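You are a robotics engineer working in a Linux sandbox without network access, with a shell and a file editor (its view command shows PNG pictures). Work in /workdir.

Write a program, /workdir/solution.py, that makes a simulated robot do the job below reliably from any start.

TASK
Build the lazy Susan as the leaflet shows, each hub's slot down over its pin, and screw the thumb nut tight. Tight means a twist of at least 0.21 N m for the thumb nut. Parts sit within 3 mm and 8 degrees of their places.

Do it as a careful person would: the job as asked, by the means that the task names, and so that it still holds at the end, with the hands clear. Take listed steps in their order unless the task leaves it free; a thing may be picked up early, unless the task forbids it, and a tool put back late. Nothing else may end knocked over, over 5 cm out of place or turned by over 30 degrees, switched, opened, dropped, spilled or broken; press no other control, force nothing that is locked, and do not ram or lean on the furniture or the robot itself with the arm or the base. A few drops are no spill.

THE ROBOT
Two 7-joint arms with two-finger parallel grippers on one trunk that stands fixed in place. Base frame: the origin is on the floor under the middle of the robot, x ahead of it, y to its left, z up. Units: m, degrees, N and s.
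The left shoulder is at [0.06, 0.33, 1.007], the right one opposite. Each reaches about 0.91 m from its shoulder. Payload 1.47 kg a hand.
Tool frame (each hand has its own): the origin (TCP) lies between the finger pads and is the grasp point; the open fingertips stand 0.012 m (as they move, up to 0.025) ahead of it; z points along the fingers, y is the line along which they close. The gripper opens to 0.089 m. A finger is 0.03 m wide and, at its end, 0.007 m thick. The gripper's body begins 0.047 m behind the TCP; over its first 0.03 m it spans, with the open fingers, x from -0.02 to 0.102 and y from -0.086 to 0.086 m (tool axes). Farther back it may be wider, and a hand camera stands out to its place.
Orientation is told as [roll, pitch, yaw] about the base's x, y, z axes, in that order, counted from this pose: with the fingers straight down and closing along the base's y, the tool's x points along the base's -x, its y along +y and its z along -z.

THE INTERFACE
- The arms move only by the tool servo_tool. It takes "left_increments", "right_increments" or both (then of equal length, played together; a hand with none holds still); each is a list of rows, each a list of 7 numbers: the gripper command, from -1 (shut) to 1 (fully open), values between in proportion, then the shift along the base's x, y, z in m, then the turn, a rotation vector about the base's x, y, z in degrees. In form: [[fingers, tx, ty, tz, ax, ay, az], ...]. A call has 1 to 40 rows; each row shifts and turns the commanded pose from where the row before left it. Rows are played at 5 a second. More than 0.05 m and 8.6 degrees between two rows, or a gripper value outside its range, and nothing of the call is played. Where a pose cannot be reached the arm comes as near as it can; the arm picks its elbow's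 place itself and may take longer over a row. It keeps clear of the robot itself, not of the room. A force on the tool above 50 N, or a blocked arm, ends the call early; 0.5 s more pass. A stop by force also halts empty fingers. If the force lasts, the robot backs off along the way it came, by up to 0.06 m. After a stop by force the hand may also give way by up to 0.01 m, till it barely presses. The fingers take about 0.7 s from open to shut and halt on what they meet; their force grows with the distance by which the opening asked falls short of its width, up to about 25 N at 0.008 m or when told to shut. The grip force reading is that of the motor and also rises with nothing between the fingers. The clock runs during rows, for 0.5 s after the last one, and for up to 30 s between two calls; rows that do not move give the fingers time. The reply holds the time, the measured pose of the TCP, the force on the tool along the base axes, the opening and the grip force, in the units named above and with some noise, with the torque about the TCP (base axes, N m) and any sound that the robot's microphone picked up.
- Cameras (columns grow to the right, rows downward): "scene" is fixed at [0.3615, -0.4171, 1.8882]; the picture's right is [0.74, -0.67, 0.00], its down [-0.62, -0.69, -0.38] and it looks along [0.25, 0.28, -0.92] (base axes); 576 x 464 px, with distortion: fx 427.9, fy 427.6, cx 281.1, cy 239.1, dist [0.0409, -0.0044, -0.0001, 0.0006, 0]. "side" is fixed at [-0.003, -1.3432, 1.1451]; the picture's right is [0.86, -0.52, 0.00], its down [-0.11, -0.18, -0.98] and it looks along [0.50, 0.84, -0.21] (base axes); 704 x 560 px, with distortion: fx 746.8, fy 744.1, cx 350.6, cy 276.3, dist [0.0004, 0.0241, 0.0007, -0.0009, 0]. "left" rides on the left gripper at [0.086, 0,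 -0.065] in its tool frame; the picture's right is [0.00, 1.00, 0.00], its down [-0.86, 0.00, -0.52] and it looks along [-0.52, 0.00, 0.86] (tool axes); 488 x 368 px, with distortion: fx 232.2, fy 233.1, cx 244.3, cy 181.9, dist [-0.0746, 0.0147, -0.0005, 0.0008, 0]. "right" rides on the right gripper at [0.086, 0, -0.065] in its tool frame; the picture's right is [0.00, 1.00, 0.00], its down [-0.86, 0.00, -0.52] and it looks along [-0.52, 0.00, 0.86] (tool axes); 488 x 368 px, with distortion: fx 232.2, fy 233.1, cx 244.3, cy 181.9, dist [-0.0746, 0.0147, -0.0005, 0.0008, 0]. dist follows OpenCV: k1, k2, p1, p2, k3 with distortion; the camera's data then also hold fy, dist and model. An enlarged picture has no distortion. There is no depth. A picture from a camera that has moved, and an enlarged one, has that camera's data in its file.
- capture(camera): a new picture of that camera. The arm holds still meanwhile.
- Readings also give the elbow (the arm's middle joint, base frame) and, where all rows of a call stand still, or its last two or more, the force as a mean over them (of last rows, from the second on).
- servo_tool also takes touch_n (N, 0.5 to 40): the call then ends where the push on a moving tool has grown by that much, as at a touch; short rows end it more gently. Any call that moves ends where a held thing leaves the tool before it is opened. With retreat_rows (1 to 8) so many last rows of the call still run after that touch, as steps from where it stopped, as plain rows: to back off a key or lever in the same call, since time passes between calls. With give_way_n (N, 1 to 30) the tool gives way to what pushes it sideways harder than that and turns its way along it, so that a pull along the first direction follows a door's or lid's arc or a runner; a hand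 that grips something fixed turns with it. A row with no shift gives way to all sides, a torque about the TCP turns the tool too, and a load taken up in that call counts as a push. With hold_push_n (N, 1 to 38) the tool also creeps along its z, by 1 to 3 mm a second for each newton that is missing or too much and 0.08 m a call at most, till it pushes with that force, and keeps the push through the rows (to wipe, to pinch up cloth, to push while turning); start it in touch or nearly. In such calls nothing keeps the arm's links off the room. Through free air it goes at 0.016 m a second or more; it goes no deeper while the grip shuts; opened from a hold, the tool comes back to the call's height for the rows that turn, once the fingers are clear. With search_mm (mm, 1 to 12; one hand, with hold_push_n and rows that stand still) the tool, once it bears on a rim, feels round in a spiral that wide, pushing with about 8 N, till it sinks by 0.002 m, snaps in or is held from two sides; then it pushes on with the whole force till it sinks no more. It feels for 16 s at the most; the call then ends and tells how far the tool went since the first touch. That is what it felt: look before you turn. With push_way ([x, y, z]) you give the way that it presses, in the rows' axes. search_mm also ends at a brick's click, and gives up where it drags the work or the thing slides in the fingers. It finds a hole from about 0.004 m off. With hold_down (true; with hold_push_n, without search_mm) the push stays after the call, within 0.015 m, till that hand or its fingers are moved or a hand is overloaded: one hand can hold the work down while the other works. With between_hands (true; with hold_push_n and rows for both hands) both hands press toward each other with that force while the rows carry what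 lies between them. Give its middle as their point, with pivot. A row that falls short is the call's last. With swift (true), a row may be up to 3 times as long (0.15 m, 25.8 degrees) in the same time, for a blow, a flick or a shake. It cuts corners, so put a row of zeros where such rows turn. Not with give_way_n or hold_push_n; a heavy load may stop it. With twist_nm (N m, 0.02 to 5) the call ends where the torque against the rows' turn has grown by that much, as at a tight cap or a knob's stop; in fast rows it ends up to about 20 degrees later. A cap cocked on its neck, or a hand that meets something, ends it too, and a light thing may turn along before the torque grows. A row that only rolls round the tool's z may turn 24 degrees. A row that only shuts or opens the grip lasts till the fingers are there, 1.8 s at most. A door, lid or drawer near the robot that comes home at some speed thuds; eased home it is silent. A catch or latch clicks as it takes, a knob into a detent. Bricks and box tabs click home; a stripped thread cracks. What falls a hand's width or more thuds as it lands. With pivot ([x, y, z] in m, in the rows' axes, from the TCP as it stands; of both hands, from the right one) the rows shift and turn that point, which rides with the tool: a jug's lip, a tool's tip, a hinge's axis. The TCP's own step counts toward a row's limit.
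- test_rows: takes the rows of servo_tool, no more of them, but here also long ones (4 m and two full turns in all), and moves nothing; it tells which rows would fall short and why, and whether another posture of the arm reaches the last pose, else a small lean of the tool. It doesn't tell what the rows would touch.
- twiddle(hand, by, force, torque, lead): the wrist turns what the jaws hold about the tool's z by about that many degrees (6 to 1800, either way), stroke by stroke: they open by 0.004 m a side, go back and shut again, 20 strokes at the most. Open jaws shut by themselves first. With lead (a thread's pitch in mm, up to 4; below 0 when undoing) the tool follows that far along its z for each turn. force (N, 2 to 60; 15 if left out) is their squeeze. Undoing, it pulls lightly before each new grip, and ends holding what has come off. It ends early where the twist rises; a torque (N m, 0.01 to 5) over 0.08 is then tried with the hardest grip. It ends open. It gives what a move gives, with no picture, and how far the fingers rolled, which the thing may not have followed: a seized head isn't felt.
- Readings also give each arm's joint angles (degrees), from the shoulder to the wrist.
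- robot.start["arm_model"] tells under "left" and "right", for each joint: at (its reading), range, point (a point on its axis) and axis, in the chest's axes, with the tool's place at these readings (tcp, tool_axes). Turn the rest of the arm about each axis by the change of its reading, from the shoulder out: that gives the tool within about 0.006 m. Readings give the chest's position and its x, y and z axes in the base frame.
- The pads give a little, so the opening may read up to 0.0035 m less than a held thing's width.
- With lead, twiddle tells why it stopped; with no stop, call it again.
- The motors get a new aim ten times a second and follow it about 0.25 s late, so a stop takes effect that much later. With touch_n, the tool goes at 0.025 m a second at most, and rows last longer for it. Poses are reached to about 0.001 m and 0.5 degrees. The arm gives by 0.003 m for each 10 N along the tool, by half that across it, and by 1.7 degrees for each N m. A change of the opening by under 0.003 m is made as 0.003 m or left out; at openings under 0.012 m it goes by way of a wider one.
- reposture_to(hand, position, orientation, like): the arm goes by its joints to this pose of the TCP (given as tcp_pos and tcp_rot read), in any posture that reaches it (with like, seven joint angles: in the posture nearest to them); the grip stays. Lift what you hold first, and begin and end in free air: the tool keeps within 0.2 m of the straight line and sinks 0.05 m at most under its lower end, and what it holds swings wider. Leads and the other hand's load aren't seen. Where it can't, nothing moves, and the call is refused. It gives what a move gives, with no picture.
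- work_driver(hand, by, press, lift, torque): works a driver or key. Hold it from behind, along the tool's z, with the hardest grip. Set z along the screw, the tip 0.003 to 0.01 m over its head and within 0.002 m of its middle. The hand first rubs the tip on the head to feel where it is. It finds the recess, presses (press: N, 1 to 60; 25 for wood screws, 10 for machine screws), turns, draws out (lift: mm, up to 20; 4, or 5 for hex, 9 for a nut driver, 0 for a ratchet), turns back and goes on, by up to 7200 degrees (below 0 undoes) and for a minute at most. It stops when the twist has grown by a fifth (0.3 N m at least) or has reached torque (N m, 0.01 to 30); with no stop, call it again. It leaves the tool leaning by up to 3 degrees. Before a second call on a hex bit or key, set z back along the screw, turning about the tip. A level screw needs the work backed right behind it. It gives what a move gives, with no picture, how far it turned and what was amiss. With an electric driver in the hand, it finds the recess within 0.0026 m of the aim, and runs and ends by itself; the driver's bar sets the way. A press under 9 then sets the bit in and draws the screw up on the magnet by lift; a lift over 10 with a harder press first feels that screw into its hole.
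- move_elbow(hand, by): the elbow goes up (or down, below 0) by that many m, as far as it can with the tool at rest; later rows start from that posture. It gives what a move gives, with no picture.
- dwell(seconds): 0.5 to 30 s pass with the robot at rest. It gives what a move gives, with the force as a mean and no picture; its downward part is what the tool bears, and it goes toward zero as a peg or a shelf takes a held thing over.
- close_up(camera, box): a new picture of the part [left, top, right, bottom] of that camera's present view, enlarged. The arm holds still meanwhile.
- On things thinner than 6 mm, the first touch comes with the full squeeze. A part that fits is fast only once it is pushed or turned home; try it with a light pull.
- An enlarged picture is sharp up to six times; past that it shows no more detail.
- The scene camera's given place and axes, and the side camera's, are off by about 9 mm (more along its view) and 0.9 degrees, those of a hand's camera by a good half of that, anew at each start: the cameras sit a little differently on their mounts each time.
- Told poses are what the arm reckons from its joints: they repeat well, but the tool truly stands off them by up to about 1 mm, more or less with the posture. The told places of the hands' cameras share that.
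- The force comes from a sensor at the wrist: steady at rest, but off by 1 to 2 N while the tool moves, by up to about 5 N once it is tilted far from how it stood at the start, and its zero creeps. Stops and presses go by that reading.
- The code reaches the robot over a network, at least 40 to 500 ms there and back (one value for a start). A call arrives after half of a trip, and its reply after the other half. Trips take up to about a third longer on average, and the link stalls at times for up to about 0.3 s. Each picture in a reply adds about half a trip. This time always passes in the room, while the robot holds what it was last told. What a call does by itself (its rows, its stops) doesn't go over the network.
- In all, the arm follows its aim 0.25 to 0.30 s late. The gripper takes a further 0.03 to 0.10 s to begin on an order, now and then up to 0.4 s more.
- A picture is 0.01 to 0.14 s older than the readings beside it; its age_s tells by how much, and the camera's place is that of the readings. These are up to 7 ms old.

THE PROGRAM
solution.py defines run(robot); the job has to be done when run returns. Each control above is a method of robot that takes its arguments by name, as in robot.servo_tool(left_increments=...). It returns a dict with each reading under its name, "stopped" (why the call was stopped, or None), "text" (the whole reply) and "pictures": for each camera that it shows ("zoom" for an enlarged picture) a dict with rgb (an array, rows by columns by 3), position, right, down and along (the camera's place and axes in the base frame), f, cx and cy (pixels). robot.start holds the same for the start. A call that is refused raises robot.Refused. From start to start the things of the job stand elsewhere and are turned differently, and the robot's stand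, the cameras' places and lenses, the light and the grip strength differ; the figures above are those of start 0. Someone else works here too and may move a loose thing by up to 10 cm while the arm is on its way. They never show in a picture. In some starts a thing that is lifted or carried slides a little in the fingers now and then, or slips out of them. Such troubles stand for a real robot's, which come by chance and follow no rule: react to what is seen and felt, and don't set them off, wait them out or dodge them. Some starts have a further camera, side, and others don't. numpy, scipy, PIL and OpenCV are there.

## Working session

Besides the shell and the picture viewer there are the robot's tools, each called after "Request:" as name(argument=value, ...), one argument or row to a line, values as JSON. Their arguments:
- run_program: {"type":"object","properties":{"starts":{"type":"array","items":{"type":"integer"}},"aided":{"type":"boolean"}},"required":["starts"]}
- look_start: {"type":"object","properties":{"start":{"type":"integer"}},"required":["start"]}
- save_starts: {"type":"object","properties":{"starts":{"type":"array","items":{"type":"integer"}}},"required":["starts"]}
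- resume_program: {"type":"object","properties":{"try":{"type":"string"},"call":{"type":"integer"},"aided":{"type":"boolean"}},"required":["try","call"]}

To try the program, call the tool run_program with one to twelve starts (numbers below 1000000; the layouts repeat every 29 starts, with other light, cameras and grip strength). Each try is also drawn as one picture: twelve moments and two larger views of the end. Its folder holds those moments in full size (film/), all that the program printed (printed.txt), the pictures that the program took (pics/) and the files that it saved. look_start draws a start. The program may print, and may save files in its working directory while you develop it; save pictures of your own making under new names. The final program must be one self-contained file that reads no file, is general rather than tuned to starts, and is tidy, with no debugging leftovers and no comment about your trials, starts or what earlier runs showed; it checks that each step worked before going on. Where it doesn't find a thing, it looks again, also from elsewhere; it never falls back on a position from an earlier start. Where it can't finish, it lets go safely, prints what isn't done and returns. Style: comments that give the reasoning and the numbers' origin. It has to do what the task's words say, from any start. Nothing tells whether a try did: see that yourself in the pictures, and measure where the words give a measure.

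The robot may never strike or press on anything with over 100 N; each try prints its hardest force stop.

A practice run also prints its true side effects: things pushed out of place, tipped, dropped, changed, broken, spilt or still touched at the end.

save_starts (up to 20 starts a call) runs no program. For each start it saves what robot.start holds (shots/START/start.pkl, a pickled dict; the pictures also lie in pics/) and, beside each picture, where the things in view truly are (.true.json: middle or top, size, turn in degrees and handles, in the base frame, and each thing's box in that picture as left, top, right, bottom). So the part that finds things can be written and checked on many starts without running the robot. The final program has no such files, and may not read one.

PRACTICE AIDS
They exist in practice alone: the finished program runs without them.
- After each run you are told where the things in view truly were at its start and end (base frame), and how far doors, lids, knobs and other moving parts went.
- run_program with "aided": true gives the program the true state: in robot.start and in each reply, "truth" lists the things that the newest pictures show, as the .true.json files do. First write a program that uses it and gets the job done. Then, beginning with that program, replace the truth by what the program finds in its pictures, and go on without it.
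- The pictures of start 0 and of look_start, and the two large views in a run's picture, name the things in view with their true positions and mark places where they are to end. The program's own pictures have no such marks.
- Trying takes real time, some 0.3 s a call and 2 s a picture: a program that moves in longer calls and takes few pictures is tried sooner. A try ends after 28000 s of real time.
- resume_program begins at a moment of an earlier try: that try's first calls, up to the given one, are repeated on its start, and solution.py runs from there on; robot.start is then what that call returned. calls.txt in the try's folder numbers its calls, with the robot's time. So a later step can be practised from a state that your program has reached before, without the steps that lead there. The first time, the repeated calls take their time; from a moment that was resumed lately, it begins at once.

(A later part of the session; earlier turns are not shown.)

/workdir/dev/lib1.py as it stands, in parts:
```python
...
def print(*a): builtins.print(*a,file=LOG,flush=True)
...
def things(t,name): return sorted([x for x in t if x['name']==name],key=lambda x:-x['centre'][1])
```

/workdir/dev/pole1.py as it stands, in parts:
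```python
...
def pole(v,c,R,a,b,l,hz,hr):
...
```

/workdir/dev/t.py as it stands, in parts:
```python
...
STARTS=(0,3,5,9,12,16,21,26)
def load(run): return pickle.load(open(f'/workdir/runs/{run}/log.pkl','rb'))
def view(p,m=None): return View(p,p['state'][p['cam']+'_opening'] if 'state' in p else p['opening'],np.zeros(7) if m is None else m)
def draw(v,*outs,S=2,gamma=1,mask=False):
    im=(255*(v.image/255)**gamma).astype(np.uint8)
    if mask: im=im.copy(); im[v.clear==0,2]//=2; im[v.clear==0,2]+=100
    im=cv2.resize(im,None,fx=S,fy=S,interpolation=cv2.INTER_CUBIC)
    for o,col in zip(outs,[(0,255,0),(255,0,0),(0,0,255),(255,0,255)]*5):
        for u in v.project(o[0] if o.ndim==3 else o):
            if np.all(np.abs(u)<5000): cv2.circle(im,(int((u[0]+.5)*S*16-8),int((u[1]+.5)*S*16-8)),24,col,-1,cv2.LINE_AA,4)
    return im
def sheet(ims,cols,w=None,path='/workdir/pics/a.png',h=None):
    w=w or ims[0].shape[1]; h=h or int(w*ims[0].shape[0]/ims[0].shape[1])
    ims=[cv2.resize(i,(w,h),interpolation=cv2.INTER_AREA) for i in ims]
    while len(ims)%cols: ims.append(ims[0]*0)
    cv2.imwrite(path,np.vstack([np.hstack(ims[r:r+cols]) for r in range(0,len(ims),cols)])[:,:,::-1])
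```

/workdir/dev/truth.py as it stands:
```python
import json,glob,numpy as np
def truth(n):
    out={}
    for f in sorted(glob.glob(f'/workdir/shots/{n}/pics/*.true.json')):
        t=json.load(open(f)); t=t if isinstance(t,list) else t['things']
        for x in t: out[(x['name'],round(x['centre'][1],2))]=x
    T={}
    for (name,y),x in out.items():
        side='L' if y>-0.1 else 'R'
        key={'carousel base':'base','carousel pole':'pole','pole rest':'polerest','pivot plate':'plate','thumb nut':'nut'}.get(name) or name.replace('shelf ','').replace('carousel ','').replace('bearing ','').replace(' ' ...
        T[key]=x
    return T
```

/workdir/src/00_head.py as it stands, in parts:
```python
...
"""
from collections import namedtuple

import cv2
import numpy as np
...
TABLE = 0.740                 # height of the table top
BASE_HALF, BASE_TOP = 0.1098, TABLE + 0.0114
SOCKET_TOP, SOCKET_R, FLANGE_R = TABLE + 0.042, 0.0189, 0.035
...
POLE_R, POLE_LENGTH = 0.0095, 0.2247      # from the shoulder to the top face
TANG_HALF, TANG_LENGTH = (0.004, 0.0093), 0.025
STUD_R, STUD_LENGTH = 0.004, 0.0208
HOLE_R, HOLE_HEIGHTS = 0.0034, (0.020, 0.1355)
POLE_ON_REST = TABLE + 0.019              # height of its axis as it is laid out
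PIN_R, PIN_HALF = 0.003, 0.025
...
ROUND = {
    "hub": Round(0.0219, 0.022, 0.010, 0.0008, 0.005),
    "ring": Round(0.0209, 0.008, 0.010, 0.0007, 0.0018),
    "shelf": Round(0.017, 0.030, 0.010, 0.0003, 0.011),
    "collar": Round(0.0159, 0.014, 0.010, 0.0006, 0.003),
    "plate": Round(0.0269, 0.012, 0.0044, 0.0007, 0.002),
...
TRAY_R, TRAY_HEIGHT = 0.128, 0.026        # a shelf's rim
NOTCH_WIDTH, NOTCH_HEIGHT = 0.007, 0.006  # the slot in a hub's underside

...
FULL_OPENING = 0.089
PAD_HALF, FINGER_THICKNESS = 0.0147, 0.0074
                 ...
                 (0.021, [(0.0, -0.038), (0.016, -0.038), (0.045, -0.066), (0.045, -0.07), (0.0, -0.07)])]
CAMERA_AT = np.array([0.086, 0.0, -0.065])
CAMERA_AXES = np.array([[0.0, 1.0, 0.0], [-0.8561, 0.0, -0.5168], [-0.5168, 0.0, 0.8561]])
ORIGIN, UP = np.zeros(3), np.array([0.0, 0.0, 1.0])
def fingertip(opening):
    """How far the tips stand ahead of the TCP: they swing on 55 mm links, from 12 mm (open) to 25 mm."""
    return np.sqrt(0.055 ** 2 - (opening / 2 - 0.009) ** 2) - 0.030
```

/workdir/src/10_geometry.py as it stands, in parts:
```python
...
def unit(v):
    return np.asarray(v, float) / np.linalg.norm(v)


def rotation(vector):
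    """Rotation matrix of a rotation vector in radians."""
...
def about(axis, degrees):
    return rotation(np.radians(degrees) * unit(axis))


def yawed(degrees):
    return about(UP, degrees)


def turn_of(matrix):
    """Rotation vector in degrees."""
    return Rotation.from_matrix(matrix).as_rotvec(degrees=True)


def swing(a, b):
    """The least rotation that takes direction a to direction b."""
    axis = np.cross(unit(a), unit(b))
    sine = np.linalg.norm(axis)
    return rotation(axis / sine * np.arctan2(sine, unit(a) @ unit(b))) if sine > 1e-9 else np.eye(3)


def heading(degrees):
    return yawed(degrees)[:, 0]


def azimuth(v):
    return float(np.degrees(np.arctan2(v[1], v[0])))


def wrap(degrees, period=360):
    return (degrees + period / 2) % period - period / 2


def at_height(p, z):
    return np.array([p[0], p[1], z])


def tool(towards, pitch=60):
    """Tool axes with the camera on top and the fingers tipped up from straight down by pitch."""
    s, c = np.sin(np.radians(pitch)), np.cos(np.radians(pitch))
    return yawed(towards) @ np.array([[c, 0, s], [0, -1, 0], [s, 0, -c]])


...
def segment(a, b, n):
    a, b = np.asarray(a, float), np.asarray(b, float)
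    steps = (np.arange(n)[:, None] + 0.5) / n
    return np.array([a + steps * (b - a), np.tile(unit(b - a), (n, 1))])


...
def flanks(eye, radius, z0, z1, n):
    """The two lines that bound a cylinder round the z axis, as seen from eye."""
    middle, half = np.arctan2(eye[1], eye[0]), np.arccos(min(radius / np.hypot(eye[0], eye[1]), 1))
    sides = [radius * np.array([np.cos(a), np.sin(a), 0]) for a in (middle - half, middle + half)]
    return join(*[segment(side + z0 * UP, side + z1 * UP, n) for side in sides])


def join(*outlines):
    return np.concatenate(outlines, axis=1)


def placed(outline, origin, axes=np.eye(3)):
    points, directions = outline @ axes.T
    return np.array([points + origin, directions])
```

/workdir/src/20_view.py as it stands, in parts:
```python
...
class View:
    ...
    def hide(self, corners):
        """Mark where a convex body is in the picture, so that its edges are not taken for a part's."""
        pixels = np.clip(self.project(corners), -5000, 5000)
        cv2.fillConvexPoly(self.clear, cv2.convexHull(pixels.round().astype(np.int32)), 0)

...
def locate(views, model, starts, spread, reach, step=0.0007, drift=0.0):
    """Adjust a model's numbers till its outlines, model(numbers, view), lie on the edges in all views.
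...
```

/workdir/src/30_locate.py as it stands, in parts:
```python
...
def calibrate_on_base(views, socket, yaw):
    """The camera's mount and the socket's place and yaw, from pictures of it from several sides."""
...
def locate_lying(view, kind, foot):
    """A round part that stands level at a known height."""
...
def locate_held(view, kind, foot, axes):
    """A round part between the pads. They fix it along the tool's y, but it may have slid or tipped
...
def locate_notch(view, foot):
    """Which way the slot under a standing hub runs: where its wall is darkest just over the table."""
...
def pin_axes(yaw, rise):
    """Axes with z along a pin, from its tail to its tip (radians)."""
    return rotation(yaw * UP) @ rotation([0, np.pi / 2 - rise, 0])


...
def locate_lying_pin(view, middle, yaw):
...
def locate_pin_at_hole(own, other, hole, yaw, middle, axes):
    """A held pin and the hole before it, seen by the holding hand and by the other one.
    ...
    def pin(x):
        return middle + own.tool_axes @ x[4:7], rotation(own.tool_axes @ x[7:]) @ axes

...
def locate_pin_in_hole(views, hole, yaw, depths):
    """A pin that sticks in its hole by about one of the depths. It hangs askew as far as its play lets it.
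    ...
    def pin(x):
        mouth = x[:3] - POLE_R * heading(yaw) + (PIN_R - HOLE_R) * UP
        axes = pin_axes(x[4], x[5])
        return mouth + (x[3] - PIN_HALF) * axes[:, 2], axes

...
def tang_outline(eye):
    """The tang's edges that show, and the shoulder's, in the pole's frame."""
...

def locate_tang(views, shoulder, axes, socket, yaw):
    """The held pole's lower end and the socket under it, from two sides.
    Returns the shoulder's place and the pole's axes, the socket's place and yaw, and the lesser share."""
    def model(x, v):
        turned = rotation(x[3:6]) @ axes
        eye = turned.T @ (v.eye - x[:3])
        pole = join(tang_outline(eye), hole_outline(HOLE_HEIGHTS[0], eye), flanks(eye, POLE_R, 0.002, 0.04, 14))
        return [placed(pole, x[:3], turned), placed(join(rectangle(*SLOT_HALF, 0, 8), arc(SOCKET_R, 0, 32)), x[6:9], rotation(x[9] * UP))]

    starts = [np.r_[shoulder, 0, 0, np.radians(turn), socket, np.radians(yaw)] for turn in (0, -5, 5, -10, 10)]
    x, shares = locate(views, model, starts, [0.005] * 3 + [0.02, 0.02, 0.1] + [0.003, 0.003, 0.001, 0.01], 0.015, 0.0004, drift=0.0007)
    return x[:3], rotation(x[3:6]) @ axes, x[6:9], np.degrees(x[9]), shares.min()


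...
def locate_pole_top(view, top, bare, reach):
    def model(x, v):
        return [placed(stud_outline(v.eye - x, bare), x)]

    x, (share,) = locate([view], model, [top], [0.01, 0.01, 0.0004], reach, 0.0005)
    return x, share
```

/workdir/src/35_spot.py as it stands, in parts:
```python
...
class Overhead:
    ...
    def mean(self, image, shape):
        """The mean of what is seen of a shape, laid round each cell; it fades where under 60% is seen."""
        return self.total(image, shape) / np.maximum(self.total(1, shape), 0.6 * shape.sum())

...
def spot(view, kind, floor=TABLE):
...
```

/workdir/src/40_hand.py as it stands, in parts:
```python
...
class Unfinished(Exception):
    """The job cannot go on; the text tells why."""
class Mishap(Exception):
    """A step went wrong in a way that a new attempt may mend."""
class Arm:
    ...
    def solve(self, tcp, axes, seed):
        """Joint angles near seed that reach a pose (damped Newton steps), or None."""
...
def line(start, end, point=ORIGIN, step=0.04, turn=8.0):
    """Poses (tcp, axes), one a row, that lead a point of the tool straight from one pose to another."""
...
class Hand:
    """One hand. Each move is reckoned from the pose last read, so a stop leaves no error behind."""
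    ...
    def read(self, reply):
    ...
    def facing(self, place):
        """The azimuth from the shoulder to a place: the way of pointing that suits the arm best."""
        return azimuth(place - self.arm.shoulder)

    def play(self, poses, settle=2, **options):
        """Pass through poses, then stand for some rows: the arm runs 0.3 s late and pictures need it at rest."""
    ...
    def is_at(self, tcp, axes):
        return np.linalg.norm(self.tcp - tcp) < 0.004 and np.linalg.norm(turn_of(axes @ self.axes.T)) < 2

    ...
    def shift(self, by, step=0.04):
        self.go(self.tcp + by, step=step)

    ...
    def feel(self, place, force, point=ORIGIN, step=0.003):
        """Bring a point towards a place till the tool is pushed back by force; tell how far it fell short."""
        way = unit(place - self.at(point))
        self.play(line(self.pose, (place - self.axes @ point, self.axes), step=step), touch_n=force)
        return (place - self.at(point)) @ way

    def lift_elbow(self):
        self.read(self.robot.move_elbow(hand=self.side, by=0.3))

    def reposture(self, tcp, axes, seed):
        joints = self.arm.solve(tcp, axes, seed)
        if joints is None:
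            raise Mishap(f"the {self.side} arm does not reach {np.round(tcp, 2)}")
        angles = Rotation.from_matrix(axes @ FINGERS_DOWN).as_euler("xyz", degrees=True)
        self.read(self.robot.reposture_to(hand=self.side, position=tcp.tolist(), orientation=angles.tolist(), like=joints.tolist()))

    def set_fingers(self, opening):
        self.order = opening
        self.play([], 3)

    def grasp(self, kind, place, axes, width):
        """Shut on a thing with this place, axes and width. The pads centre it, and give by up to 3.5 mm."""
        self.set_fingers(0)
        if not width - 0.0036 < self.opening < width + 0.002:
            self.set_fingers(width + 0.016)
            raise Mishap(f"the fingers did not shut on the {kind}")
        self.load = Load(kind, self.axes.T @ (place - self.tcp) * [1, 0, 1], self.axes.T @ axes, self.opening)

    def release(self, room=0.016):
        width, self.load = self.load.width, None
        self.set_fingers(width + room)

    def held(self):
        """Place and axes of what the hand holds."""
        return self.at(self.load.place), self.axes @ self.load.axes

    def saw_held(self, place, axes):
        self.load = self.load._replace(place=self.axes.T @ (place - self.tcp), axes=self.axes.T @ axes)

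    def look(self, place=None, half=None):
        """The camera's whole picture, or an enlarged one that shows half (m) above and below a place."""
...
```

```bash
cd /workdir; cat > src/45_bench.py <<'E'


# ---------------------------------------------------------------- what lies where, and ways round it

# A box with half sizes (x, y) about its centre, turned by yaw and padded by radius, between two heights.
Block = namedtuple("Block", "centre yaw half radius low high")

TABLE_TOP = Block(ORIGIN, 0, (2, 2), 0, 0, TABLE)
LEAFLET = Block(np.array([1.15, 0.25, 0]), 0, (0.2, 0.3), 0, 0, 1.02)


def drum(centre, radius, low, high):
    return Block(centre, 0, (0, 0), radius, low, high)


def block_of(thing):
    """The room that a loose thing takes up, with the rest that a pin or the pole lies on."""
    if thing.kind == "pin":
        return Block(thing.place, thing.yaw, (PIN_HALF, 0.015), 0, TABLE, thing.place[2] + 0.004)
    if thing.kind == "pole":
        return Block(thing.place, thing.yaw, (0.125, 0), 0.016, TABLE, thing.place[2] + POLE_R)
    radius = TRAY_R if thing.kind == "shelf" else ROUND[thing.kind].radius
    return drum(thing.place, radius, TABLE, thing.place[2] + ROUND[thing.kind].height)


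def corners_of(block):
    """Points round a block's top and bottom."""
    rim = arc(1, 0, 24)[0]
    rim = (block.radius * rim + np.sign(rim) * [*block.half, 0]) @ yawed(block.yaw).T
    return np.vstack([rim + at_height(block.centre, z) for z in (block.low, block.high)])


def hand_shape(opening, load=None):
    """Points of the gripper and of a large load, in the tool frame and some 25 mm apart at most."""
    tip, w = fingertip(opening), opening / 2
    back = [(0, 0), (0.0074, 0), (0.0074, -0.01), (0.0125, -0.0185), (0.016, -0.038), (0.03, -0.052), (0.045, -0.066)]
    points = [[[x, side * (w + y), tip + z] for x in (-PAD_HALF, 0, PAD_HALF) for side in (1, -1) for y, z in back]]
    for box in BODY_BOXES:
        steps = [np.linspace(low, high, int((high - low) / 0.03) + 2) for low, high in box]
        points.append(np.stack(np.meshgrid(*steps), -1).reshape(-1, 3))
    if load and load.kind == "shelf":
        tray = join(arc(TRAY_R, TRAY_HEIGHT, 36), *[arc(r, 0, round(280 * r)) for r in np.linspace(0.025, TRAY_R, 5)])
        points.append(placed(tray, load.place, load.axes)[0])
    elif load and load.kind == "pole":
        points.append(placed(segment(-TANG_LENGTH * UP, (POLE_LENGTH + STUD_LENGTH) * UP, 20), load.place, load.axes)[0])
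    return np.vstack(points)


def clearance(shape, poses, blocks):
    """For each pose, how far a shape stays from the nearest block."""
    points = np.array([tcp + shape @ axes.T for tcp, axes in poses])
    gaps = []
    for block in blocks:
        out = np.abs((points - block.centre) @ yawed(block.yaw))[..., :2] - block.half
        aside = np.linalg.norm(np.maximum(out, 0), axis=2) + np.minimum(out.max(2), 0) - block.radius
        gaps.append(np.maximum(aside, np.maximum(block.low - points[..., 2], points[..., 2] - block.high)).min(1))
    return np.min(gaps, 0)


class Bench:
    """The map of the table. Things may be moved unseen, so it only tells where to look first."""

    def __init__(self):
        self.things = []                # loose parts
        self.rests, self.stack = [], []  # blocks: empty rests, and what has been built
        self.socket, self.yaw = None, 0.0
        self.top = None                 # the middle of the pole's top face

    def base_blocks(self):
        if self.socket is None:
            return []
        board = Block(self.socket, self.yaw, (BASE_HALF, BASE_HALF), 0.003, TABLE, BASE_TOP)
        return [board, drum(self.socket, SOCKET_R, TABLE, SOCKET_TOP), *[b._replace(centre=self.socket) for b in self.stack]]

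    def blocks(self, without=None):
        return [LEAFLET, *self.base_blocks(), *self.rests, *[block_of(t) for t in self.things if t is not without]]

    def enter(self, found):
        """Add sightings, each in place of the worse and older ones at its place."""
        kept = []
        for thing in sorted(found, key=lambda t: -t.score) + self.things:
            apart = 0.15 if thing.kind in ("shelf", "pole") else 0
            if all(np.linalg.norm((thing.place - t.place)[:2]) > max(0.03, apart * (t.kind == thing.kind)) for t in kept):
                kept.append(thing)
        self.things = kept

    def update(self, view, kinds):
        """Enter the things of these kinds that a picture shows, and return them. The base and the
        shelves are masked first, since their edges and bosses resemble the smaller parts."""
        if "base" in kinds:
            for base in spot(view, "base")[:1]:
                self.socket, self.yaw = base.place, base.yaw
        for block in self.base_blocks():
            view.hide(corners_of(block))
        found = spot(view, "shelf") if "shelf" in kinds else []
        self.enter(found)
        for shelf in self.all("shelf"):
            view.hide(corners_of(block_of(shelf)))
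        small = [t for kind in kinds if kind not in ("base", "shelf") for t in spot(view, kind)]
        self.enter(small)
        return [t for t in self.things if any(t is s for s in found + small)]

    def all(self, kind):
        return [t for t in self.things if t.kind == kind]

    def forget(self, thing):
        self.things = [t for t in self.things if t is not thing]

    def route(self, hand, goal):
        """Poses that lead a hand to a goal pose 2 cm clear of everything: straight, or by up to two corners."""
        shape, blocks = hand_shape(max(hand.opening, hand.order), hand.load), self.blocks() + [TABLE_TOP]
        ends = [hand.pose, goal]

        def room(poses):
            # Near the shoulder and high up, the upper arm stands upright and the elbow may swing anywhere.
            out = np.array([tcp for tcp, _ in poses]) - hand.arm.shoulder
            return np.minimum(clearance(shape, poses, blocks), np.hypot(out[:, 0], out[:, 1]) - 0.8 * out[:, 2] - 0.555)

        def slack(a, b):
            poses = line(a, b, step=0.015)
            # Near either end no more room is asked for than there is.
            asked = [min(0.02, *[there - 0.002 + 0.2 * np.linalg.norm(tcp - end[0]) for end, there in zip(ends, at_ends)])
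                     for tcp, _ in poses]
            return (room(poses) - asked).min()

        def corners(tcp, axes):
            places = [tcp - back * heading(azimuth(axes[:, 2])) + up * UP for back in (0, 0.06, 0.12) for up in (0, 0.03, 0.07)]
            if self.socket is not None:
                places += [at_height(self.socket + r * heading(hand.sign * a), z) for r in (0.2, 0.3) for a in (100, 135, 170)
                           for z in (0.88, max(hand.tcp[2], goal[0][2]) + 0.015)]
            return [(place, axes) for place in places]

        def length(pair):
            places = np.array([hand.tcp, pair[0][1][0], pair[1][1][0], goal[0]])
            legs = np.linalg.norm(np.diff(places, axis=0), axis=1)
            return legs.sum() + 0.03 * (legs > 0.001).sum()

        at_ends = room(ends)
        firsts = [(slack(hand.pose, corner), corner) for corner in corners(*hand.pose)]
        lasts = [(slack(corner, goal), corner) for corner in corners(*goal)]
        best, way = -0.008, None
        for (first, a), (last, b) in sorted(product(firsts, lasts), key=length):
            if min(first, last) > best and (worst := min(first, last, slack(a, b))) > best:
                best, way = worst, [a, b, goal]
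                if best >= 0:
                    break
        if way is None:
            raise Mishap(f"no free way for the {hand.side} hand")
        return way
E
python3 - <<'E'
s=open('/workdir/src/00_head.py').read()
s=s.replace("from collections import namedtuple\n","from collections import namedtuple\nfrom itertools import product\n")
s=s.replace("CAMERA_AT =","""# Ranges along x, y and z of the body's front, the body and wrist, the box under it and the camera.
BODY_BOXES = [((-0.02, 0.04), (-0.05, 0.05), (-0.06, -0.047)), ((-0.032, 0.045), (-0.05, 0.05), (-0.24, -0.08)),
              ((-0.054, -0.04), (-0.028, 0.028), (-0.14, -0.081)), ((0.06, 0.102), (-0.04, 0.04), (-0.09, -0.052))]
CAMERA_AT =""",1)
s=s.replace("NOTCH_WIDTH, NOTCH_HEIGHT = 0.007, 0.006  # the slot in a hub's underside","""NOTCH_WIDTH = 0.007                       # the slot in a hub's underside
HUB_DROP = 0.006                          # a seated hub's underside is this far under its pin's axis""")
open('/workdir/src/00_head.py','w').write(s)
s=open('/workdir/src/30_locate.py').read()
s=s.replace('''def locate_tang(''','''def lying_axes(yaw):
    """The pole's axes as it is laid out, with its stud towards yaw (radians) and its tang on edge."""
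    return rotation(yaw * UP) @ np.array([[0, 0, 1], [-1, 0, 0], [0, -1, 0]])


def lying_pole_outline(shoulder, axes, eye):
    eye = axes.T @ (eye - shoulder)
    near = np.arctan2(eye[1], eye[0])
    stud = join(flanks(eye, STUD_R, POLE_LENGTH + 0.003, POLE_LENGTH + STUD_LENGTH - 0.002, 10),
                arc(STUD_R - 0.0005, POLE_LENGTH + STUD_LENGTH, 6, near, 1.0), arc(POLE_R - 0.0008, POLE_LENGTH, 12, near, 1.3))
    return placed(join(flanks(eye, POLE_R, 0.003, POLE_LENGTH - 0.003, 40), tang_outline(eye), stud), shoulder, axes)


def locate_lying_pole(view, middle, yaw):
    """Returns the shoulder's place, the azimuth of the stud's end, and the share."""
    def pose(x):
        axes = lying_axes(x[2])
        return at_height(x, middle[2]) - POLE_LENGTH / 2 * axes[:, 2], axes

    starts = [[*(middle + along * heading(yaw))[:2], np.radians(yaw + end + more)]
              for end in (0, 180) for more in (-4, -2, 0, 2, 4) for along in (-0.024, -0.008, 0.008, 0.024)]
    x, (share,) = locate([view], lambda x, v: [lying_pole_outline(*pose(x), v.eye)], starts, [0.01, 0.01, 0.03], 0.012, 0.001)
    return pose(x)[0], np.degrees(x[2]), share


def locate_tang(''')
open('/workdir/src/30_locate.py','w').write(s)
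E
cat > dev/p3.py <<'E'
exec(open('/workdir/dev/t.py').read())
M=pickle.load(open('/workdir/dev/M.pkl','rb'))
print(lying_axes(np.radians(-90)))
ims=[]
for n in STARTS:
    L=load(f'030_start{n}'); T=truth(n)['pole']
    p=[p for p in L if p['tag']=='pole'][0]; v=view(p,M[(n,'right')]); t=time.time()
    s=spot(v,'pole')[0]; sh,yaw,share=locate_lying_pole(v,s.place,s.yaw)
    print(n,(sh+(POLE_LENGTH+STUD_LENGTH-TANG_LENGTH)/2*heading(yaw)-T['centre'])*1e3,round(yaw,1),T['yaw'],round(share,2),round(time.time()-t,1))
    ims.append(draw(v,lying_pole_outline(sh,lying_axes(np.radians(yaw)),v.eye))[300:600,150:900])
sheet(ims[:4],2)
E
python3 dev/p3.py
```

```text
[[-1.  0.  0.]
 [-0.  0. -1.]
 [ 0. -1.  0.]]
0 [-2.9438 -0.2809  0.    ] 267.1 -2.0 0.9 2.1
3 [-2.5771 -2.5354  0.    ] 82.2 -6.0 0.71 2.1
5 [-2.8549 -1.0866  0.    ] 78.9 -9.0 0.61 2.3
9 [-2.2787 -0.8     0.    ] 85.2 -4.0 0.81 2.1
12 [-1.7752 -2.3989  0.    ] 87.0 -1.0 0.76 2.2
16 [-2.3383 -1.2332  0.    ] 91.6 4.0 0.68 2.1
21 [-1.0921 -1.6242  0.    ] 88.9 0.0 0.86 2.3
26 [-0.7242  1.135   0.    ] 271.4 2.0 0.9 2.6
```

```bash
cd /workdir; python3 - <<'E'
s=open('/workdir/src/30_locate.py').read()
a=s.index('def lying_pole_outline'); b=s.index('def locate_tang(')
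s=s[:a]+'''def lying_pole_outlines(shoulder, axes, eye):
    """The shaft, the tang's end and the stud's end."""
    eye = axes.T @ (eye - shoulder)
    near, top = np.arctan2(eye[1], eye[0]), POLE_LENGTH
    stud = join(flanks(eye, STUD_R, top + 0.003, top + STUD_LENGTH - 0.002, 10), flanks(eye, POLE_R, top - 0.02, top - 0.002, 6),
                arc(STUD_R - 0.0005, top + STUD_LENGTH, 6, near, 1.0), arc(POLE_R - 0.0008, top, 12, near, 1.3))
    tang = join(tang_outline(eye), flanks(eye, POLE_R, 0.002, 0.02, 6))
    return [placed(outline, shoulder, axes) for outline in (flanks(eye, POLE_R, 0.02, top - 0.02, 30), tang, stud)]


def locate_lying_pole(view, middle, yaw):
    """Returns the shoulder's place, the azimuth of the stud's end, and the mean share of the two ends.
    Tang and stud look much alike from above, so both ways round are fitted in full."""
    def pose(x):
        axes = lying_axes(x[2])
        return at_height(x, middle[2]) - POLE_LENGTH / 2 * axes[:, 2], axes

    fits = []
    for end in (0, 180):
        starts = [[*(middle + along * heading(yaw))[:2], np.radians(yaw + end + more)]
                  for more in (-3, 0, 3) for along in (-0.024, -0.008, 0.008, 0.024)]
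        fits.append(locate([view], lambda x, v: lying_pole_outlines(*pose(x), v.eye), starts, [0.01, 0.01, 0.03], 0.012, 0.001))
    x, shares = max(fits, key=lambda fit: fit[1][1:].sum())
    return pose(x)[0], np.degrees(x[2]), shares[1:].mean()


'''+s[b:]
open('/workdir/src/30_locate.py','w').write(s)
E
sed -i 's/draw(v,lying_pole_outline(sh/draw(v,*lying_pole_outlines(sh/' dev/p3.py; python3 dev/p3.py | tail -8
cat > src/50_job.py <<'E'


# ---------------------------------------------------------------- the job

class Job:
    def __init__(self, robot):
        self.left, self.right = self.hands = Hand(robot, "left"), Hand(robot, "right")
        self.bench = Bench()
        self.wanted = ["pole", "plate", "nut"] + ["pin", "hub", "ring", "shelf", "collar"] * 2
        self.taken = None      # the thing in hand, and the pose that it was taken in
        self.pin_yaw = 0.0     # the way that the newest pin lies in its hole

    # ------------------------------------------------------------ moving about and looking

    def other(self, hand):
        return self.left if hand is self.right else self.right

    def travel(self, hand, place, axes, point=ORIGIN):
        if abs(hand.joints[2]) > 40:
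            hand.lift_elbow()
        for corner in self.bench.route(hand, (place - axes @ point, axes)):
            if not hand.is_at(*corner):
                hand.go(*corner)

    def park(self, hand):
        """Out of the other hand's way, before its own shoulder."""
        if hand.sign * (hand.tcp[1] + 0.06) < 0.36 or hand.tcp[2] < 0.87:
            self.travel(hand, np.array([0.55, 0.38 * hand.sign - 0.06, 0.89]), tool(0))

    def scan(self, hand, *more):
        return self.bench.update(hand.look(), {*self.wanted, *more})

    def survey(self):
        """Two pictures of each half of the table, with the fingers shut so that they hide little."""
        for hand, outer, inner in ((self.left, 0.38, 0.14), (self.right, -0.50, -0.26)):
            hand.reposture(np.array([0.52, outer, 0.89]), tool(0, 56), ELBOW_UP)
            hand.set_fingers(0)
            self.scan(hand)
            hand.go(np.array([0.52, inner, 0.89]), tool(-10 * hand.sign, 56))
            self.scan(hand, "base")

    def search(self, kind):
        """Look over the whole table for a thing that is not on the map."""
        for x, z, y in product((0.52, 0.68), (0.90,), (-0.26, 0.14, -0.50, 0.38, -0.08)):
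            hand = self.left if y > 0 else self.right
            place = np.array([x, y, z])
            goal = place, tool(hand.facing(place), 52)
            if clearance(hand_shape(FULL_OPENING), [goal], self.bench.blocks())[0] > 0.02:
                self.park(self.other(hand))
                hand.order = 0
                self.travel(hand, *goal)
                self.scan(hand, kind)
                if self.bench.socket is not None if kind == "base" else self.bench.all(kind):
                    return
        raise Mishap(f"no {kind} is to be seen")

    def calibrate(self, hand):
        """Three pictures of the socket from different sides tell how the hand's camera truly sits."""
        if self.bench.socket is None:
            self.search("base")
        self.park(self.other(hand))
        views = []
        for turn, offset, opening in ((0, (-0.07, 0, 0.04), 0.05), (-25, (-0.05, 0.04, 0.12), FULL_OPENING), (15, (-0.1, -0.04, 0.06), 0.02)):
            towards = hand.facing(self.bench.socket) + turn
            hand.order = opening
            self.travel(hand, self.bench.socket + yawed(towards) @ np.multiply(offset, [1, hand.sign, 1]), tool(towards))
            views.append(hand.look())
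        mount, socket, yaw, share = calibrate_on_base(views, self.bench.socket, self.bench.yaw)
        if share < 0.7:
            self.bench.socket = None
            raise Mishap("the base is not where it was seen")
        hand.mount, self.bench.socket, self.bench.yaw = mount, socket, yaw

    # ------------------------------------------------------------ fetching

    def choose(self, kind):
        """The thing of this kind that lies nearest to the pole, since the shelves will overhang it,
        and the hand on its side of the table."""
        if not self.bench.all(kind):
            self.search(kind)
        thing = min(self.bench.all(kind), key=lambda t: np.linalg.norm(t.place - self.bench.socket))
        hand = self.left if thing.place[1] > -0.02 and kind != "pole" else self.right
        self.park(self.other(hand))
        return hand, thing

    def confirm(self, hand, thing):
        """Look at a thing from a hand's width away, which also brings the map of its surroundings up to date."""
        towards = hand.facing(thing.place)
        hand.order = 0.02 if thing.kind == "pin" else 0.06
        options = [(at_height(thing.place, z) - 0.085 * heading(towards + turn), tool(towards + turn))
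                   for z in (0.835, 0.89) for turn in (0, -20, 20, -40, 40)]
        room = clearance(hand_shape(hand.order), options, self.bench.blocks())
        self.travel(hand, *options[np.minimum(room, 0.015).argmax()])
        self.bench.forget(thing)
        for seen in self.scan(hand):
            if seen.kind == thing.kind and np.linalg.norm(seen.place - thing.place) < 0.04:
                return seen
        raise Mishap(f"the {thing.kind} is not where it was seen")

    def roomiest(self, thing, opening, place, point, options):
        """Of tool axes for a grip, each with its cost in degrees, those that best keep clear of other things."""
        shape, blocks = hand_shape(opening), self.bench.blocks(without=thing)
        room = np.min([clearance(shape, [(place + up * UP - axes @ point, axes) for axes, _ in options], blocks) for up in (0, 0.015)], 0)
        # Up to 8 mm of room, each mm is worth 10 degrees of a less handy grip.
        best = np.argmax(1e4 * np.minimum(room, 0.008) - [cost for _, cost in options])
        return options[best][0]

    def take(self, hand, thing, place, axes, width, lift):
        hand.grasp(thing.kind, place, axes, width)
        self.bench.forget(thing)
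        self.taken = thing, hand.pose
        hand.shift(lift * UP, step=0.012)

    def fetch_round(self, hand, thing):
        """Take a round part by its sides with the pads' low corners, which leaves its bore open to view."""
        kind, part = thing.kind, ROUND[thing.kind]
        thing = self.confirm(hand, thing)
        foot, axes, towards = thing.place, np.eye(3), hand.facing(thing.place)
        options = [(tool(towards + turn), abs(turn)) for turn in range(-40, 41, 5)]
        if kind == "hub":
            view = hand.look(foot, 0.04)
            foot, _ = locate_lying(view, kind, foot)
            slot, score = locate_notch(view, foot)
            if score < 0.15:
                raise Mishap("the hub's slot is not to be seen")
            axes = yawed(slot)
            # The turn from the slot to the tool is kept at the pole, where the slot must lie along the pin.
            at_pole = hand.facing(self.bench.socket)
            turns = [(wrap(slot + a - self.pin_yaw - towards, 180), a - at_pole) for a in at_pole + np.arange(-21, 22, 3)]
            options = [(tool(towards + here), max(abs(here), 2 * abs(there))) for here, there in turns]
        opening = 2 * part.radius + 0.016
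        point = low_corner(2 * part.radius)
        grip = self.roomiest(thing, opening, foot + part.grip * UP, point, options)
        # The part's middle lies 1.5 mm behind the corner, so that the pads take it at its widest.
        point = point - 0.0015 * grip.T @ heading(azimuth(grip[:, 2])) - part.grip * grip.T @ UP
        hand.order = opening
        self.travel(hand, foot + (part.height + 0.018) * UP, grip, point)
        foot, share = locate_lying(hand.look(foot + part.height * UP, 0.04), kind, foot)
        if share < 0.6:
            raise Mishap(f"the {kind} is not where it was seen")
        hand.go(foot + (part.height + 0.005) * UP, grip, point)
        if hand.feel(foot, 3, point, 0.004) > 0.003:
            hand.shift(0.04 * UP)
            raise Mishap(f"the fingers met something beside the {kind}")
        self.take(hand, thing, foot, axes, 2 * part.radius, 0.045)

    def put_back(self, hand):
        """Set what the hand holds down where it came from."""
        thing, (tcp, axes) = self.taken
        self.travel(hand, tcp + 0.03 * UP, axes)
        hand.feel(tcp - 0.005 * UP, 3)
        hand.release(0.012)
        hand.shift(0.045 * UP)
        self.bench.enter([thing])

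    # ------------------------------------------------------------ the pole

    def fetch_pole(self):
        hand, thing = self.choose("pole")
        for _ in range(2):
            # From above, with the camera over the stud's half, it sees both ends.
            axes = lying_axes(np.radians(wrap(thing.yaw, 360) % 180 - 180)) @ POLE_GRIP
            place = thing.place + 0.03 * axes[:, 0] + 0.16 * UP
            hand.order = FULL_OPENING
            if hand.axes[2, 2] > -0.8:
                self.travel(hand, at_height(place, 0.92) + [0.02, -0.12, 0], tool(15))
                hand.reposture(place, axes, (20, 30, 0, 100, 0, 50, 100))
            hand.go(place, axes)
            view = hand.look()
            seen = spot(view, "pole")
            self.bench.forget(thing)
            if not seen:
                raise Mishap("the pole is not where it was seen")
            moved, thing = np.linalg.norm(seen[0].place - thing.place), seen[0]
            self.bench.enter([thing])
            if moved < 0.04:
                break
        shoulder, yaw, share = locate_lying_pole(view, thing.place, thing.yaw)
        if share < 0.45 or heading(yaw) @ axes[:, 0] < 0:
            raise Mishap("the pole's ends are not to be told")
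        lying = lying_axes(np.radians(yaw))
        axes, place = lying @ POLE_GRIP, shoulder + POLE_LENGTH / 2 * lying[:, 2]
        hand.order = 0.034
        hand.go(place - 0.03 * axes[:, 2], axes, POLE_IN_TOOL)
        if hand.feel(place, 4, POLE_IN_TOOL, 0.005) > 0.003:
            hand.shift(-0.05 * axes[:, 2])
            raise Mishap("the fingers met something beside the pole")
        self.take(hand, thing, shoulder, lying, 2 * POLE_R, 0.03)
        self.bench.rests.append(Block(place, yaw, (0.09, 0.016), 0, TABLE, POLE_ON_REST + 0.002))
        return hand

    def stand_pole(self):
        """The right hand holds the pole over the socket, and the left one looks at both from two sides."""
        hand, bench = self.fetch_pole(), self.bench
        # Half a turn while it lies level brings the camera's side round, so that it is on top in the end.
        hand.shift(0.17 * UP)
        for turn in (90, 80):
            hand.go(hand.tcp, yawed(turn) @ hand.axes)
        grip = yawed(bench.yaw) @ POLE_GRIP
        hand.go(bench.socket + [-0.06, 0, 0.2], grip, POLE_IN_TOOL)
        for height in (0.09, 0.015):
            hand.go(bench.socket + (TANG_LENGTH + height) * UP, grip, hand.load.place)
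        stations = [((-0.118, 0.015, 0.018), -15), ((-0.038, 0.125, 0.028), -45)]
        self.left.order = FULL_OPENING
        for _ in range(4):
            views = []
            for offset, towards in stations:
                self.travel(self.left, bench.socket + offset, tool(towards, 64))
                views.append(self.left.look(bench.socket + 0.025 * UP, 0.042))
            stations.reverse()
            shoulder, axes, socket, yaw, share = locate_tang(views, *hand.held(), bench.socket, bench.yaw)
            if share < 0.5:
                raise Mishap("the tang and the socket are not to be seen")
            # The left camera tells how they lie to each other; the hands' own reckonings differ by up to 2 mm.
            hand.saw_held(shoulder, axes)
            bench.socket, bench.yaw = socket, yaw
            tip = hand.load.place - TANG_LENGTH * hand.load.axes[:, 2]
            hand.aim(socket + 0.003 * UP, yawed(yaw) @ hand.load.axes.T, tip)
            if hand.feel(socket - (TANG_LENGTH + 0.003) * UP, 5, tip, 0.002) < 0.006:
                break
            hand.go(socket + 0.008 * UP, None, tip)
        else:
            raise Mishap("the tang does not enter the socket")
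        hand.release(0.03)
        hand.shift(-0.05 * hand.axes[:, 2])
        bench.top = socket + POLE_LENGTH * UP
        bench.stack.append(drum(ORIGIN, 0.012, TABLE, bench.top[2] + STUD_LENGTH))
        self.wanted.remove("pole")
        hand.shift(np.array([-0.05, -0.1, 0.03]))
        hand.reposture(np.array([0.58, socket[1] - 0.2, 0.9]), tool(8), ELBOW_UP)

    # ------------------------------------------------------------ pins

    def fetch_pin(self):
        """Take a pin just behind its middle, between the two cradles of its rest."""
        hand, thing = self.choose("pin")
        thing = self.confirm(hand, thing)
        middle, yaw, share = locate_lying_pin(hand.look(thing.place, 0.04), thing.place, thing.yaw)
        yaw = hand.facing(middle) + wrap(yaw - hand.facing(middle), 180)
        hand.order = 0.017
        point = low_corner(2 * PIN_R) + tool(0).T @ [0.003, 0, 0.0045]
        options = [(about(heading(yaw), roll) @ tool(yaw), 3 * abs(roll)) for roll in (0, -6, 6, -12, 12, -18, 18)]
        grip = self.roomiest(thing, hand.order, middle, point, options)
        above = unit(np.cross(grip[:, 1], heading(yaw)))
        self.travel(hand, middle + 0.02 * above, grip, point)
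        middle, seen_yaw, share = locate_lying_pin(hand.look(middle, 0.035), middle, yaw)
        if share < 0.5:
            raise Mishap("the pin is not where it was seen")
        hand.aim(middle + 0.012 * above, yawed(seen_yaw - yaw) @ grip, point)
        if hand.feel(middle, 3, point, 0.002) > 0.002:
            hand.shift(0.02 * above)
            raise Mishap("the fingers met something beside the pin")
        self.take(hand, thing, middle, pin_axes(np.radians(seen_yaw), 0), 2 * PIN_R, 0.014)
        self.bench.rests.append(block_of(thing))
        return hand

    def watch_hole(self, hand, hole):
        """Bring a hand's camera to where it sees a hole from the side, past the other hand."""
        offset, towards = ((-0.038, 0.135, 0.018), -50) if hand is self.left else ((-0.078, -0.085, 0.014), 45)
        hand.order = FULL_OPENING
        self.travel(hand, hole + offset, tool(towards, 62))

    def start_pin(self, hole):
        """Stick a pin 12 mm into its hole, which is as far as it stands out of the fingers."""
        hand, yaw = self.fetch_pin(), self.bench.yaw
        helper = self.other(hand)
        # The left arm points along the hole only with its hand rolled to the side.
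        grip = about(heading(yaw), -50 if hand is self.left else 0) @ tool(yaw)
        tip = hand.load.place + PIN_HALF * hand.load.axes[:, 2]
        self.travel(hand, hole - (POLE_R + 0.015) * heading(yaw), grip, tip)
        self.watch_hole(helper, hole)
        for _ in range(8):
            between = (hole + hand.at(tip)) / 2
            hole, _, middle, axes, share = locate_pin_at_hole(hand.look(between, 0.035), helper.look(between, 0.035), hole, yaw, *hand.held())
            if share < 0.5:
                raise Mishap("the pin and its hole are not to be seen")
            hand.saw_held(middle, axes)
            tip = hand.load.place + PIN_HALF * hand.load.axes[:, 2]
            mouth = hole - POLE_R * heading(yaw)
            near = np.linalg.norm(hand.at(tip) - mouth) < 0.007
            hand.aim(mouth - 0.004 * heading(yaw), swing(axes[:, 2], heading(yaw)) @ hand.axes, tip)
            if near:
                if hand.feel(mouth + 0.012 * heading(yaw), 4, tip, 0.002) < 0.004:
                    break
                hand.go(mouth - 0.005 * heading(yaw), None, tip)
        else:
            raise Mishap("the pin does not enter its hole")
        hand.release(0.012)
        hand.shift(-0.04 * heading(yaw))
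        return hole

    def centre_pin(self, hole):
        """The right hand takes the pin by its tail, levels it and slides it till it stands out equally."""
        hand, yaw, depths = self.right, self.bench.yaw, (0.009, 0.012, 0.015)
        self.watch_hole(self.left, hole)
        # The tail goes 9.5 mm between the pads, so high up that their upper corners stay off the pole.
        tail = np.array([0.006, 0, fingertip(2 * PIN_R)]) - 0.0095 * tool(0).T @ heading(0)
        for _ in range(4):
            hand.order = 0.05
            self.travel(hand, hole - 0.075 * heading(yaw), tool(yaw), tail)
            centre = hole - (PIN_HALF - depths[1] / 2) * heading(yaw)
            hole, middle, axes, share = locate_pin_in_hole([hand.look(centre, 0.04), self.left.look(centre, 0.04)], hole, yaw, depths)
            if share < 0.5:
                raise Mishap("the pin is not to be seen in its hole")
            if abs((middle - hole) @ heading(yaw)) < 0.0015:
                self.pin_yaw = azimuth(axes[:, 2])
                return
            hanging = pin_axes(np.radians(yaw), np.arcsin(axes[2, 2]))
            end = hole + (middle - hole) @ heading(yaw) * hanging[:, 2] - PIN_HALF * hanging[:, 2]
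            end[2] = (middle - PIN_HALF * axes[:, 2])[2]
            grip = swing(heading(yaw), hanging[:, 2]) @ tool(yaw)
            hand.order = 0.02
            hand.go(end - 0.006 * heading(yaw), grip, tail)
            hand.aim(end, grip, tail)
            hand.grasp("pin", end + PIN_HALF * hanging[:, 2], hanging, 2 * PIN_R)
            hand.aim(at_height(end, hole[2] - 0.0002), tool(yaw), tail)
            hand.feel(hole - PIN_HALF * heading(yaw), 4, tail, 0.002)
            hand.release(0.012)
            hand.shift(-0.02 * heading(yaw))
            depths = PIN_HALF + POLE_R + np.array([-0.015, 0, -0.01, -0.005, 0.003])
        raise Mishap("the pin does not slide home")

    def fit_pin(self, height):
        self.centre_pin(self.start_pin(self.bench.socket + height * UP))
        self.wanted.remove("pin")

    # ------------------------------------------------------------ parts that go over the pole

    def see_top(self, hand, bare):
        """The pole leans in its socket as the last touch left it, by up to 8 mm at its top."""
        top, share = locate_pole_top(hand.look(self.bench.top + 0.008 * UP, 0.04), self.bench.top, bare, 0.015)
        if share < 0.55:
            raise Mishap("the pole's top is not where it was seen")
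        self.bench.top = at_height(top, self.bench.top[2])

    def hover(self, hand, towards, point):
        """Go to where the camera sees the pole's top past a held part."""
        self.travel(hand, self.bench.top + (STUD_LENGTH + 0.014) * UP - 0.07 * heading(towards), tool(towards), point)

    def bring_over(self, hand, towards):
        """Hold the part upright 5 mm over the stud's tip."""
        kind = hand.load.kind
        self.hover(hand, towards, hand.load.place)
        foot, axes = hand.held()
        foot, seen, share = locate_held(hand.look(foot + ROUND[kind].height * UP, 0.04), kind, foot, axes)
        if share < 0.55:
            raise Mishap(f"the {kind} has shifted too far in the fingers")
        # A tilt is seen only to 1.5 degrees, and the bores' play takes up that much.
        hand.saw_held(foot, seen if np.linalg.norm(turn_of(seen @ axes.T)) > 3 else axes)
        if kind != "shelf":
            self.see_top(hand, bare=kind != "nut")
        upright = swing(hand.held()[1][:, 2], UP) @ hand.axes
        hand.go(self.bench.top + (STUD_LENGTH + 0.012) * UP, upright, hand.load.place)
        hand.aim(self.bench.top + (STUD_LENGTH + 0.005) * UP, upright, hand.load.place)

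    def on_axis(self, z):
        """The point of the leaning pole's axis at a height."""
        socket, top = self.bench.socket, self.bench.top
        return socket + (top - socket) * (z - socket[2]) / (top[2] - socket[2])

    def leave(self, hand):
        hand.release()
        hand.shift(0.03 * UP - 0.06 * heading(azimuth(hand.axes[:, 2])))

    def slide_on(self, kind, seat):
        """Lower a part down the pole till it bears on its seat (a height)."""
        hand, thing = self.choose(kind)
        towards = hand.facing(self.bench.socket)
        if kind == "shelf":
            # A shelf hides the pole from the camera above it, so the look comes first.
            hand.order = 0.05
            self.hover(hand, towards, low_corner(0.05))
            self.see_top(hand, bare=True)
        self.fetch_round(hand, thing)
        if kind == "hub":
            towards += wrap(self.pin_yaw - azimuth(tool(towards) @ hand.load.axes[:, 0]), 180)
        for _ in range(3):
            self.bring_over(hand, towards)
            short = hand.feel(self.on_axis(max(seat - 0.004, self.bench.top[2] - 0.02)), 4, hand.load.place)
            if short < 0.004 and kind != "plate":
                hand.feel(self.on_axis(seat - 0.004), 6, hand.load.place, 0.005)
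            for turn in (5, -10, 15, -20) * (kind == "hub"):
                if not 0.004 < hand.held()[0][2] - seat < 0.012:
                    break
                # The hub rides on its pin: turn it a little and try again.
                hand.go(self.on_axis(seat + 0.012), yawed(turn) @ hand.axes, hand.load.place)
                hand.feel(self.on_axis(seat - 0.004), 6, hand.load.place, 0.002)
            if abs(hand.held()[0][2] - seat) < 0.004:
                break
            hand.go(self.on_axis(self.bench.top[2] + STUD_LENGTH + 0.014), None, hand.load.place, 0.015)
        else:
            raise Mishap(f"the {kind} does not come down to its seat")
        self.leave(hand)
        radius, height = (TRAY_R, TRAY_HEIGHT) if kind == "shelf" else (ROUND[kind].radius, ROUND[kind].height)
        self.bench.stack.append(drum(ORIGIN, radius, seat, seat + height))
        self.wanted.remove(kind)

    # ------------------------------------------------------------ the thumb nut

    def turn_about(self, hand, place, point, start, end, pitch, settle):
        steps = np.linspace(start, end, int(abs(end - start) / 8) + 2)[1:]
        hand.play([(place - tool(a, pitch) @ point, tool(a, pitch)) for a in steps], settle)

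    def stroke_range(self, hand, place, point, pitch):
        """The azimuths between which the hand can swing about the nut with its elbow well bent."""
        middle, ends = hand.facing(place), []
        for way in (5, -5):
            joints, towards = ELBOW_UP, middle
            while abs(towards - middle) < 45:
                joints = hand.arm.solve(place - tool(towards + way, pitch) @ point, tool(towards + way, pitch), joints)
                if joints is None or joints[3] < 60:
                    break
                towards += way
            ends.append(towards)
        return ends

    def start_nut(self):
        """Set the nut on the stud and give it its first turn in the same grip, so that the thread takes it."""
        hand, thing = self.choose("nut")
        self.fetch_round(hand, thing)
        tip = self.bench.top + STUD_LENGTH * UP
        start, end = self.stroke_range(hand, tip, hand.load.place, 60)
        self.bring_over(hand, start)
        if not 0.002 < hand.feel(self.bench.top + (STUD_LENGTH - 0.006) * UP, 2, hand.load.place, 0.001) < 0.009:
            hand.shift(0.02 * UP)
            raise Mishap("the nut does not meet the stud")
        foot = hand.held()[0] - 0.0003 * UP
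        hand.play(line(hand.pose, (foot - yawed(end - start) @ hand.axes @ hand.load.place, yawed(end - start) @ hand.axes), hand.load.place))
        self.leave(hand)
        self.wanted.remove("nut")
        return foot

    def tighten_nut(self, foot):
        """Stroke by stroke, with the fingers nearly level so that the nut lies well between the pads."""
        hand, pitch = self.right, 82
        self.park(self.left)
        point = np.array([-0.015, 0, 0.012]) - tool(0, pitch).T @ (0.008 * UP)
        start, end = self.stroke_range(hand, foot, point, pitch)
        hand.order = 0.044
        self.travel(hand, foot - 0.04 * heading(start), tool(start, pitch), point)
        hand.go(foot, None, point, 0.01)
        seated, turns = self.bench.top[2] + ROUND["plate"].height, 0.0
        while turns < 12:
            place = at_height(foot, max(foot[2] - PITCH * turns, seated))
            hand.order = 0.044
            hand.play([], 1)
            self.turn_about(hand, place, point, azimuth(hand.axes[:, 2]), start, pitch, 3)
            idle = hand.moment[2]
            hand.grasp("nut", place, np.eye(3), 2 * ROUND["nut"].radius)
            # The twist rises within 5 degrees and is read well only at rest: short steps for the last turn.
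            pieces = 1 if turns < 5.6 else round((start - end) / 13)
            for a, b in pairwise(np.linspace(start, end, pieces + 1)):
                self.turn_about(hand, hand.at(point), point, a, b, pitch, 4)
                if hand.moment[2] - idle > 0.26:
                    self.leave(hand)
                    return
            hand.load = None
            turns += (start - end) / 360
        raise Unfinished("the thumb nut does not come tight")

    def fit_nut(self):
        self.tighten_nut(self.start_nut())

    # ------------------------------------------------------------ the whole

    def steps(self):
        yield "look over the table", self.survey
        for hand in (self.right, self.left):
            yield f"check the {hand.side} camera", partial(self.calibrate, hand)
        yield "stand the pole in the base", self.stand_pole
        for tier, height in zip(("lower", "upper"), HOLE_HEIGHTS):
            yield f"fit the {tier} pin", partial(self.fit_pin, height)
            seat = SOCKET_TOP + height - HUB_DROP
            for kind in ("hub", "ring", "shelf", "collar"):
                yield f"fit the {tier} {kind}", partial(self.slide_on, kind, seat)
                seat += ROUND[kind].height
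        yield "fit the pivot plate", partial(self.slide_on, "plate", SOCKET_TOP + POLE_LENGTH)
        yield "screw the thumb nut tight", self.fit_nut

    def empty_hands(self):
        for hand in self.hands:
            if hand.load:
                self.put_back(hand)

    def attempt(self, name, step):
        for _ in range(4):
            try:
                self.empty_hands()
                return step()
            except Mishap as mishap:
                print(f"{name}: {mishap}")
        raise Unfinished("four attempts failed")


def run(robot):
    job = Job(robot)
    steps = list(job.steps())
    try:
        while steps:
            job.attempt(*steps[0])
            steps.pop(0)
        print("The lazy Susan is built.")
    except (Unfinished, robot.Refused) as trouble:
        print(f"Stopped: {trouble}. Not done: {', '.join(name for name, _ in steps)}.")
    try:
        job.empty_hands()
        for hand in job.hands:
            job.park(hand)
    except (Mishap, robot.Refused) as trouble:
        print(f"The hands are not parked: {trouble}")
E
python3 - <<'E'
s=open('/workdir/src/00_head.py').read()
s=s.replace("from itertools import product\n","from functools import partial\nfrom itertools import product\n")
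s=s.replace("STUD_R, STUD_LENGTH = 0.004, 0.0208","STUD_R, STUD_LENGTH, PITCH = 0.004, 0.0208, 0.00125")
s+='''

def low_corner(opening):
    """The pads' corner that is lowest with the camera on top."""
    return np.array([-PAD_HALF, 0, fingertip(opening)])
'''
open('/workdir/src/00_head.py','w').write(s)
s=open('/workdir/src/50_job.py').read()
s=s.replace("class Job:",'''# The tool's axes in the pole's frame, and where the pole's axis passes between the pads.
POLE_GRIP, POLE_IN_TOOL = tool(68, 90), np.array([0, 0, 0.018])


class Job:''')
s=s.replace('''            for a, b in pairwise(np.linspace(start, end, pieces + 1)):
''','''            stops = np.linspace(start, end, pieces + 1)
            for a, b in zip(stops, stops[1:]):
''')
open('/workdir/src/50_job.py','w').write(s)
E
python3 --version
```

```text
0 [-2.5056 32.0533  0.    ] 85.6 -2.0 0.49 1.8
3 [-0.9669 -2.5196  0.    ] 82.9 -6.0 0.46 1.8
5 [-6.45    2.0582  0.    ] 258.1 -9.0 0.47 2.0
9 [ 1.0001 27.492   0.    ] 86.4 -4.0 0.75 2.0
12 [-1.774  -0.2252  0.    ] 268.2 -1.0 0.57 1.9
16 [-0.4932  1.1089  0.    ] 273.9 4.0 0.65 1.7
21 [-0.9597  4.6876  0.    ] 88.9 0.0 0.5 2.0
26 [0.0285 6.0737 0.    ] 90.5 2.0 0.54 1.5
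Python 3.13.15
```

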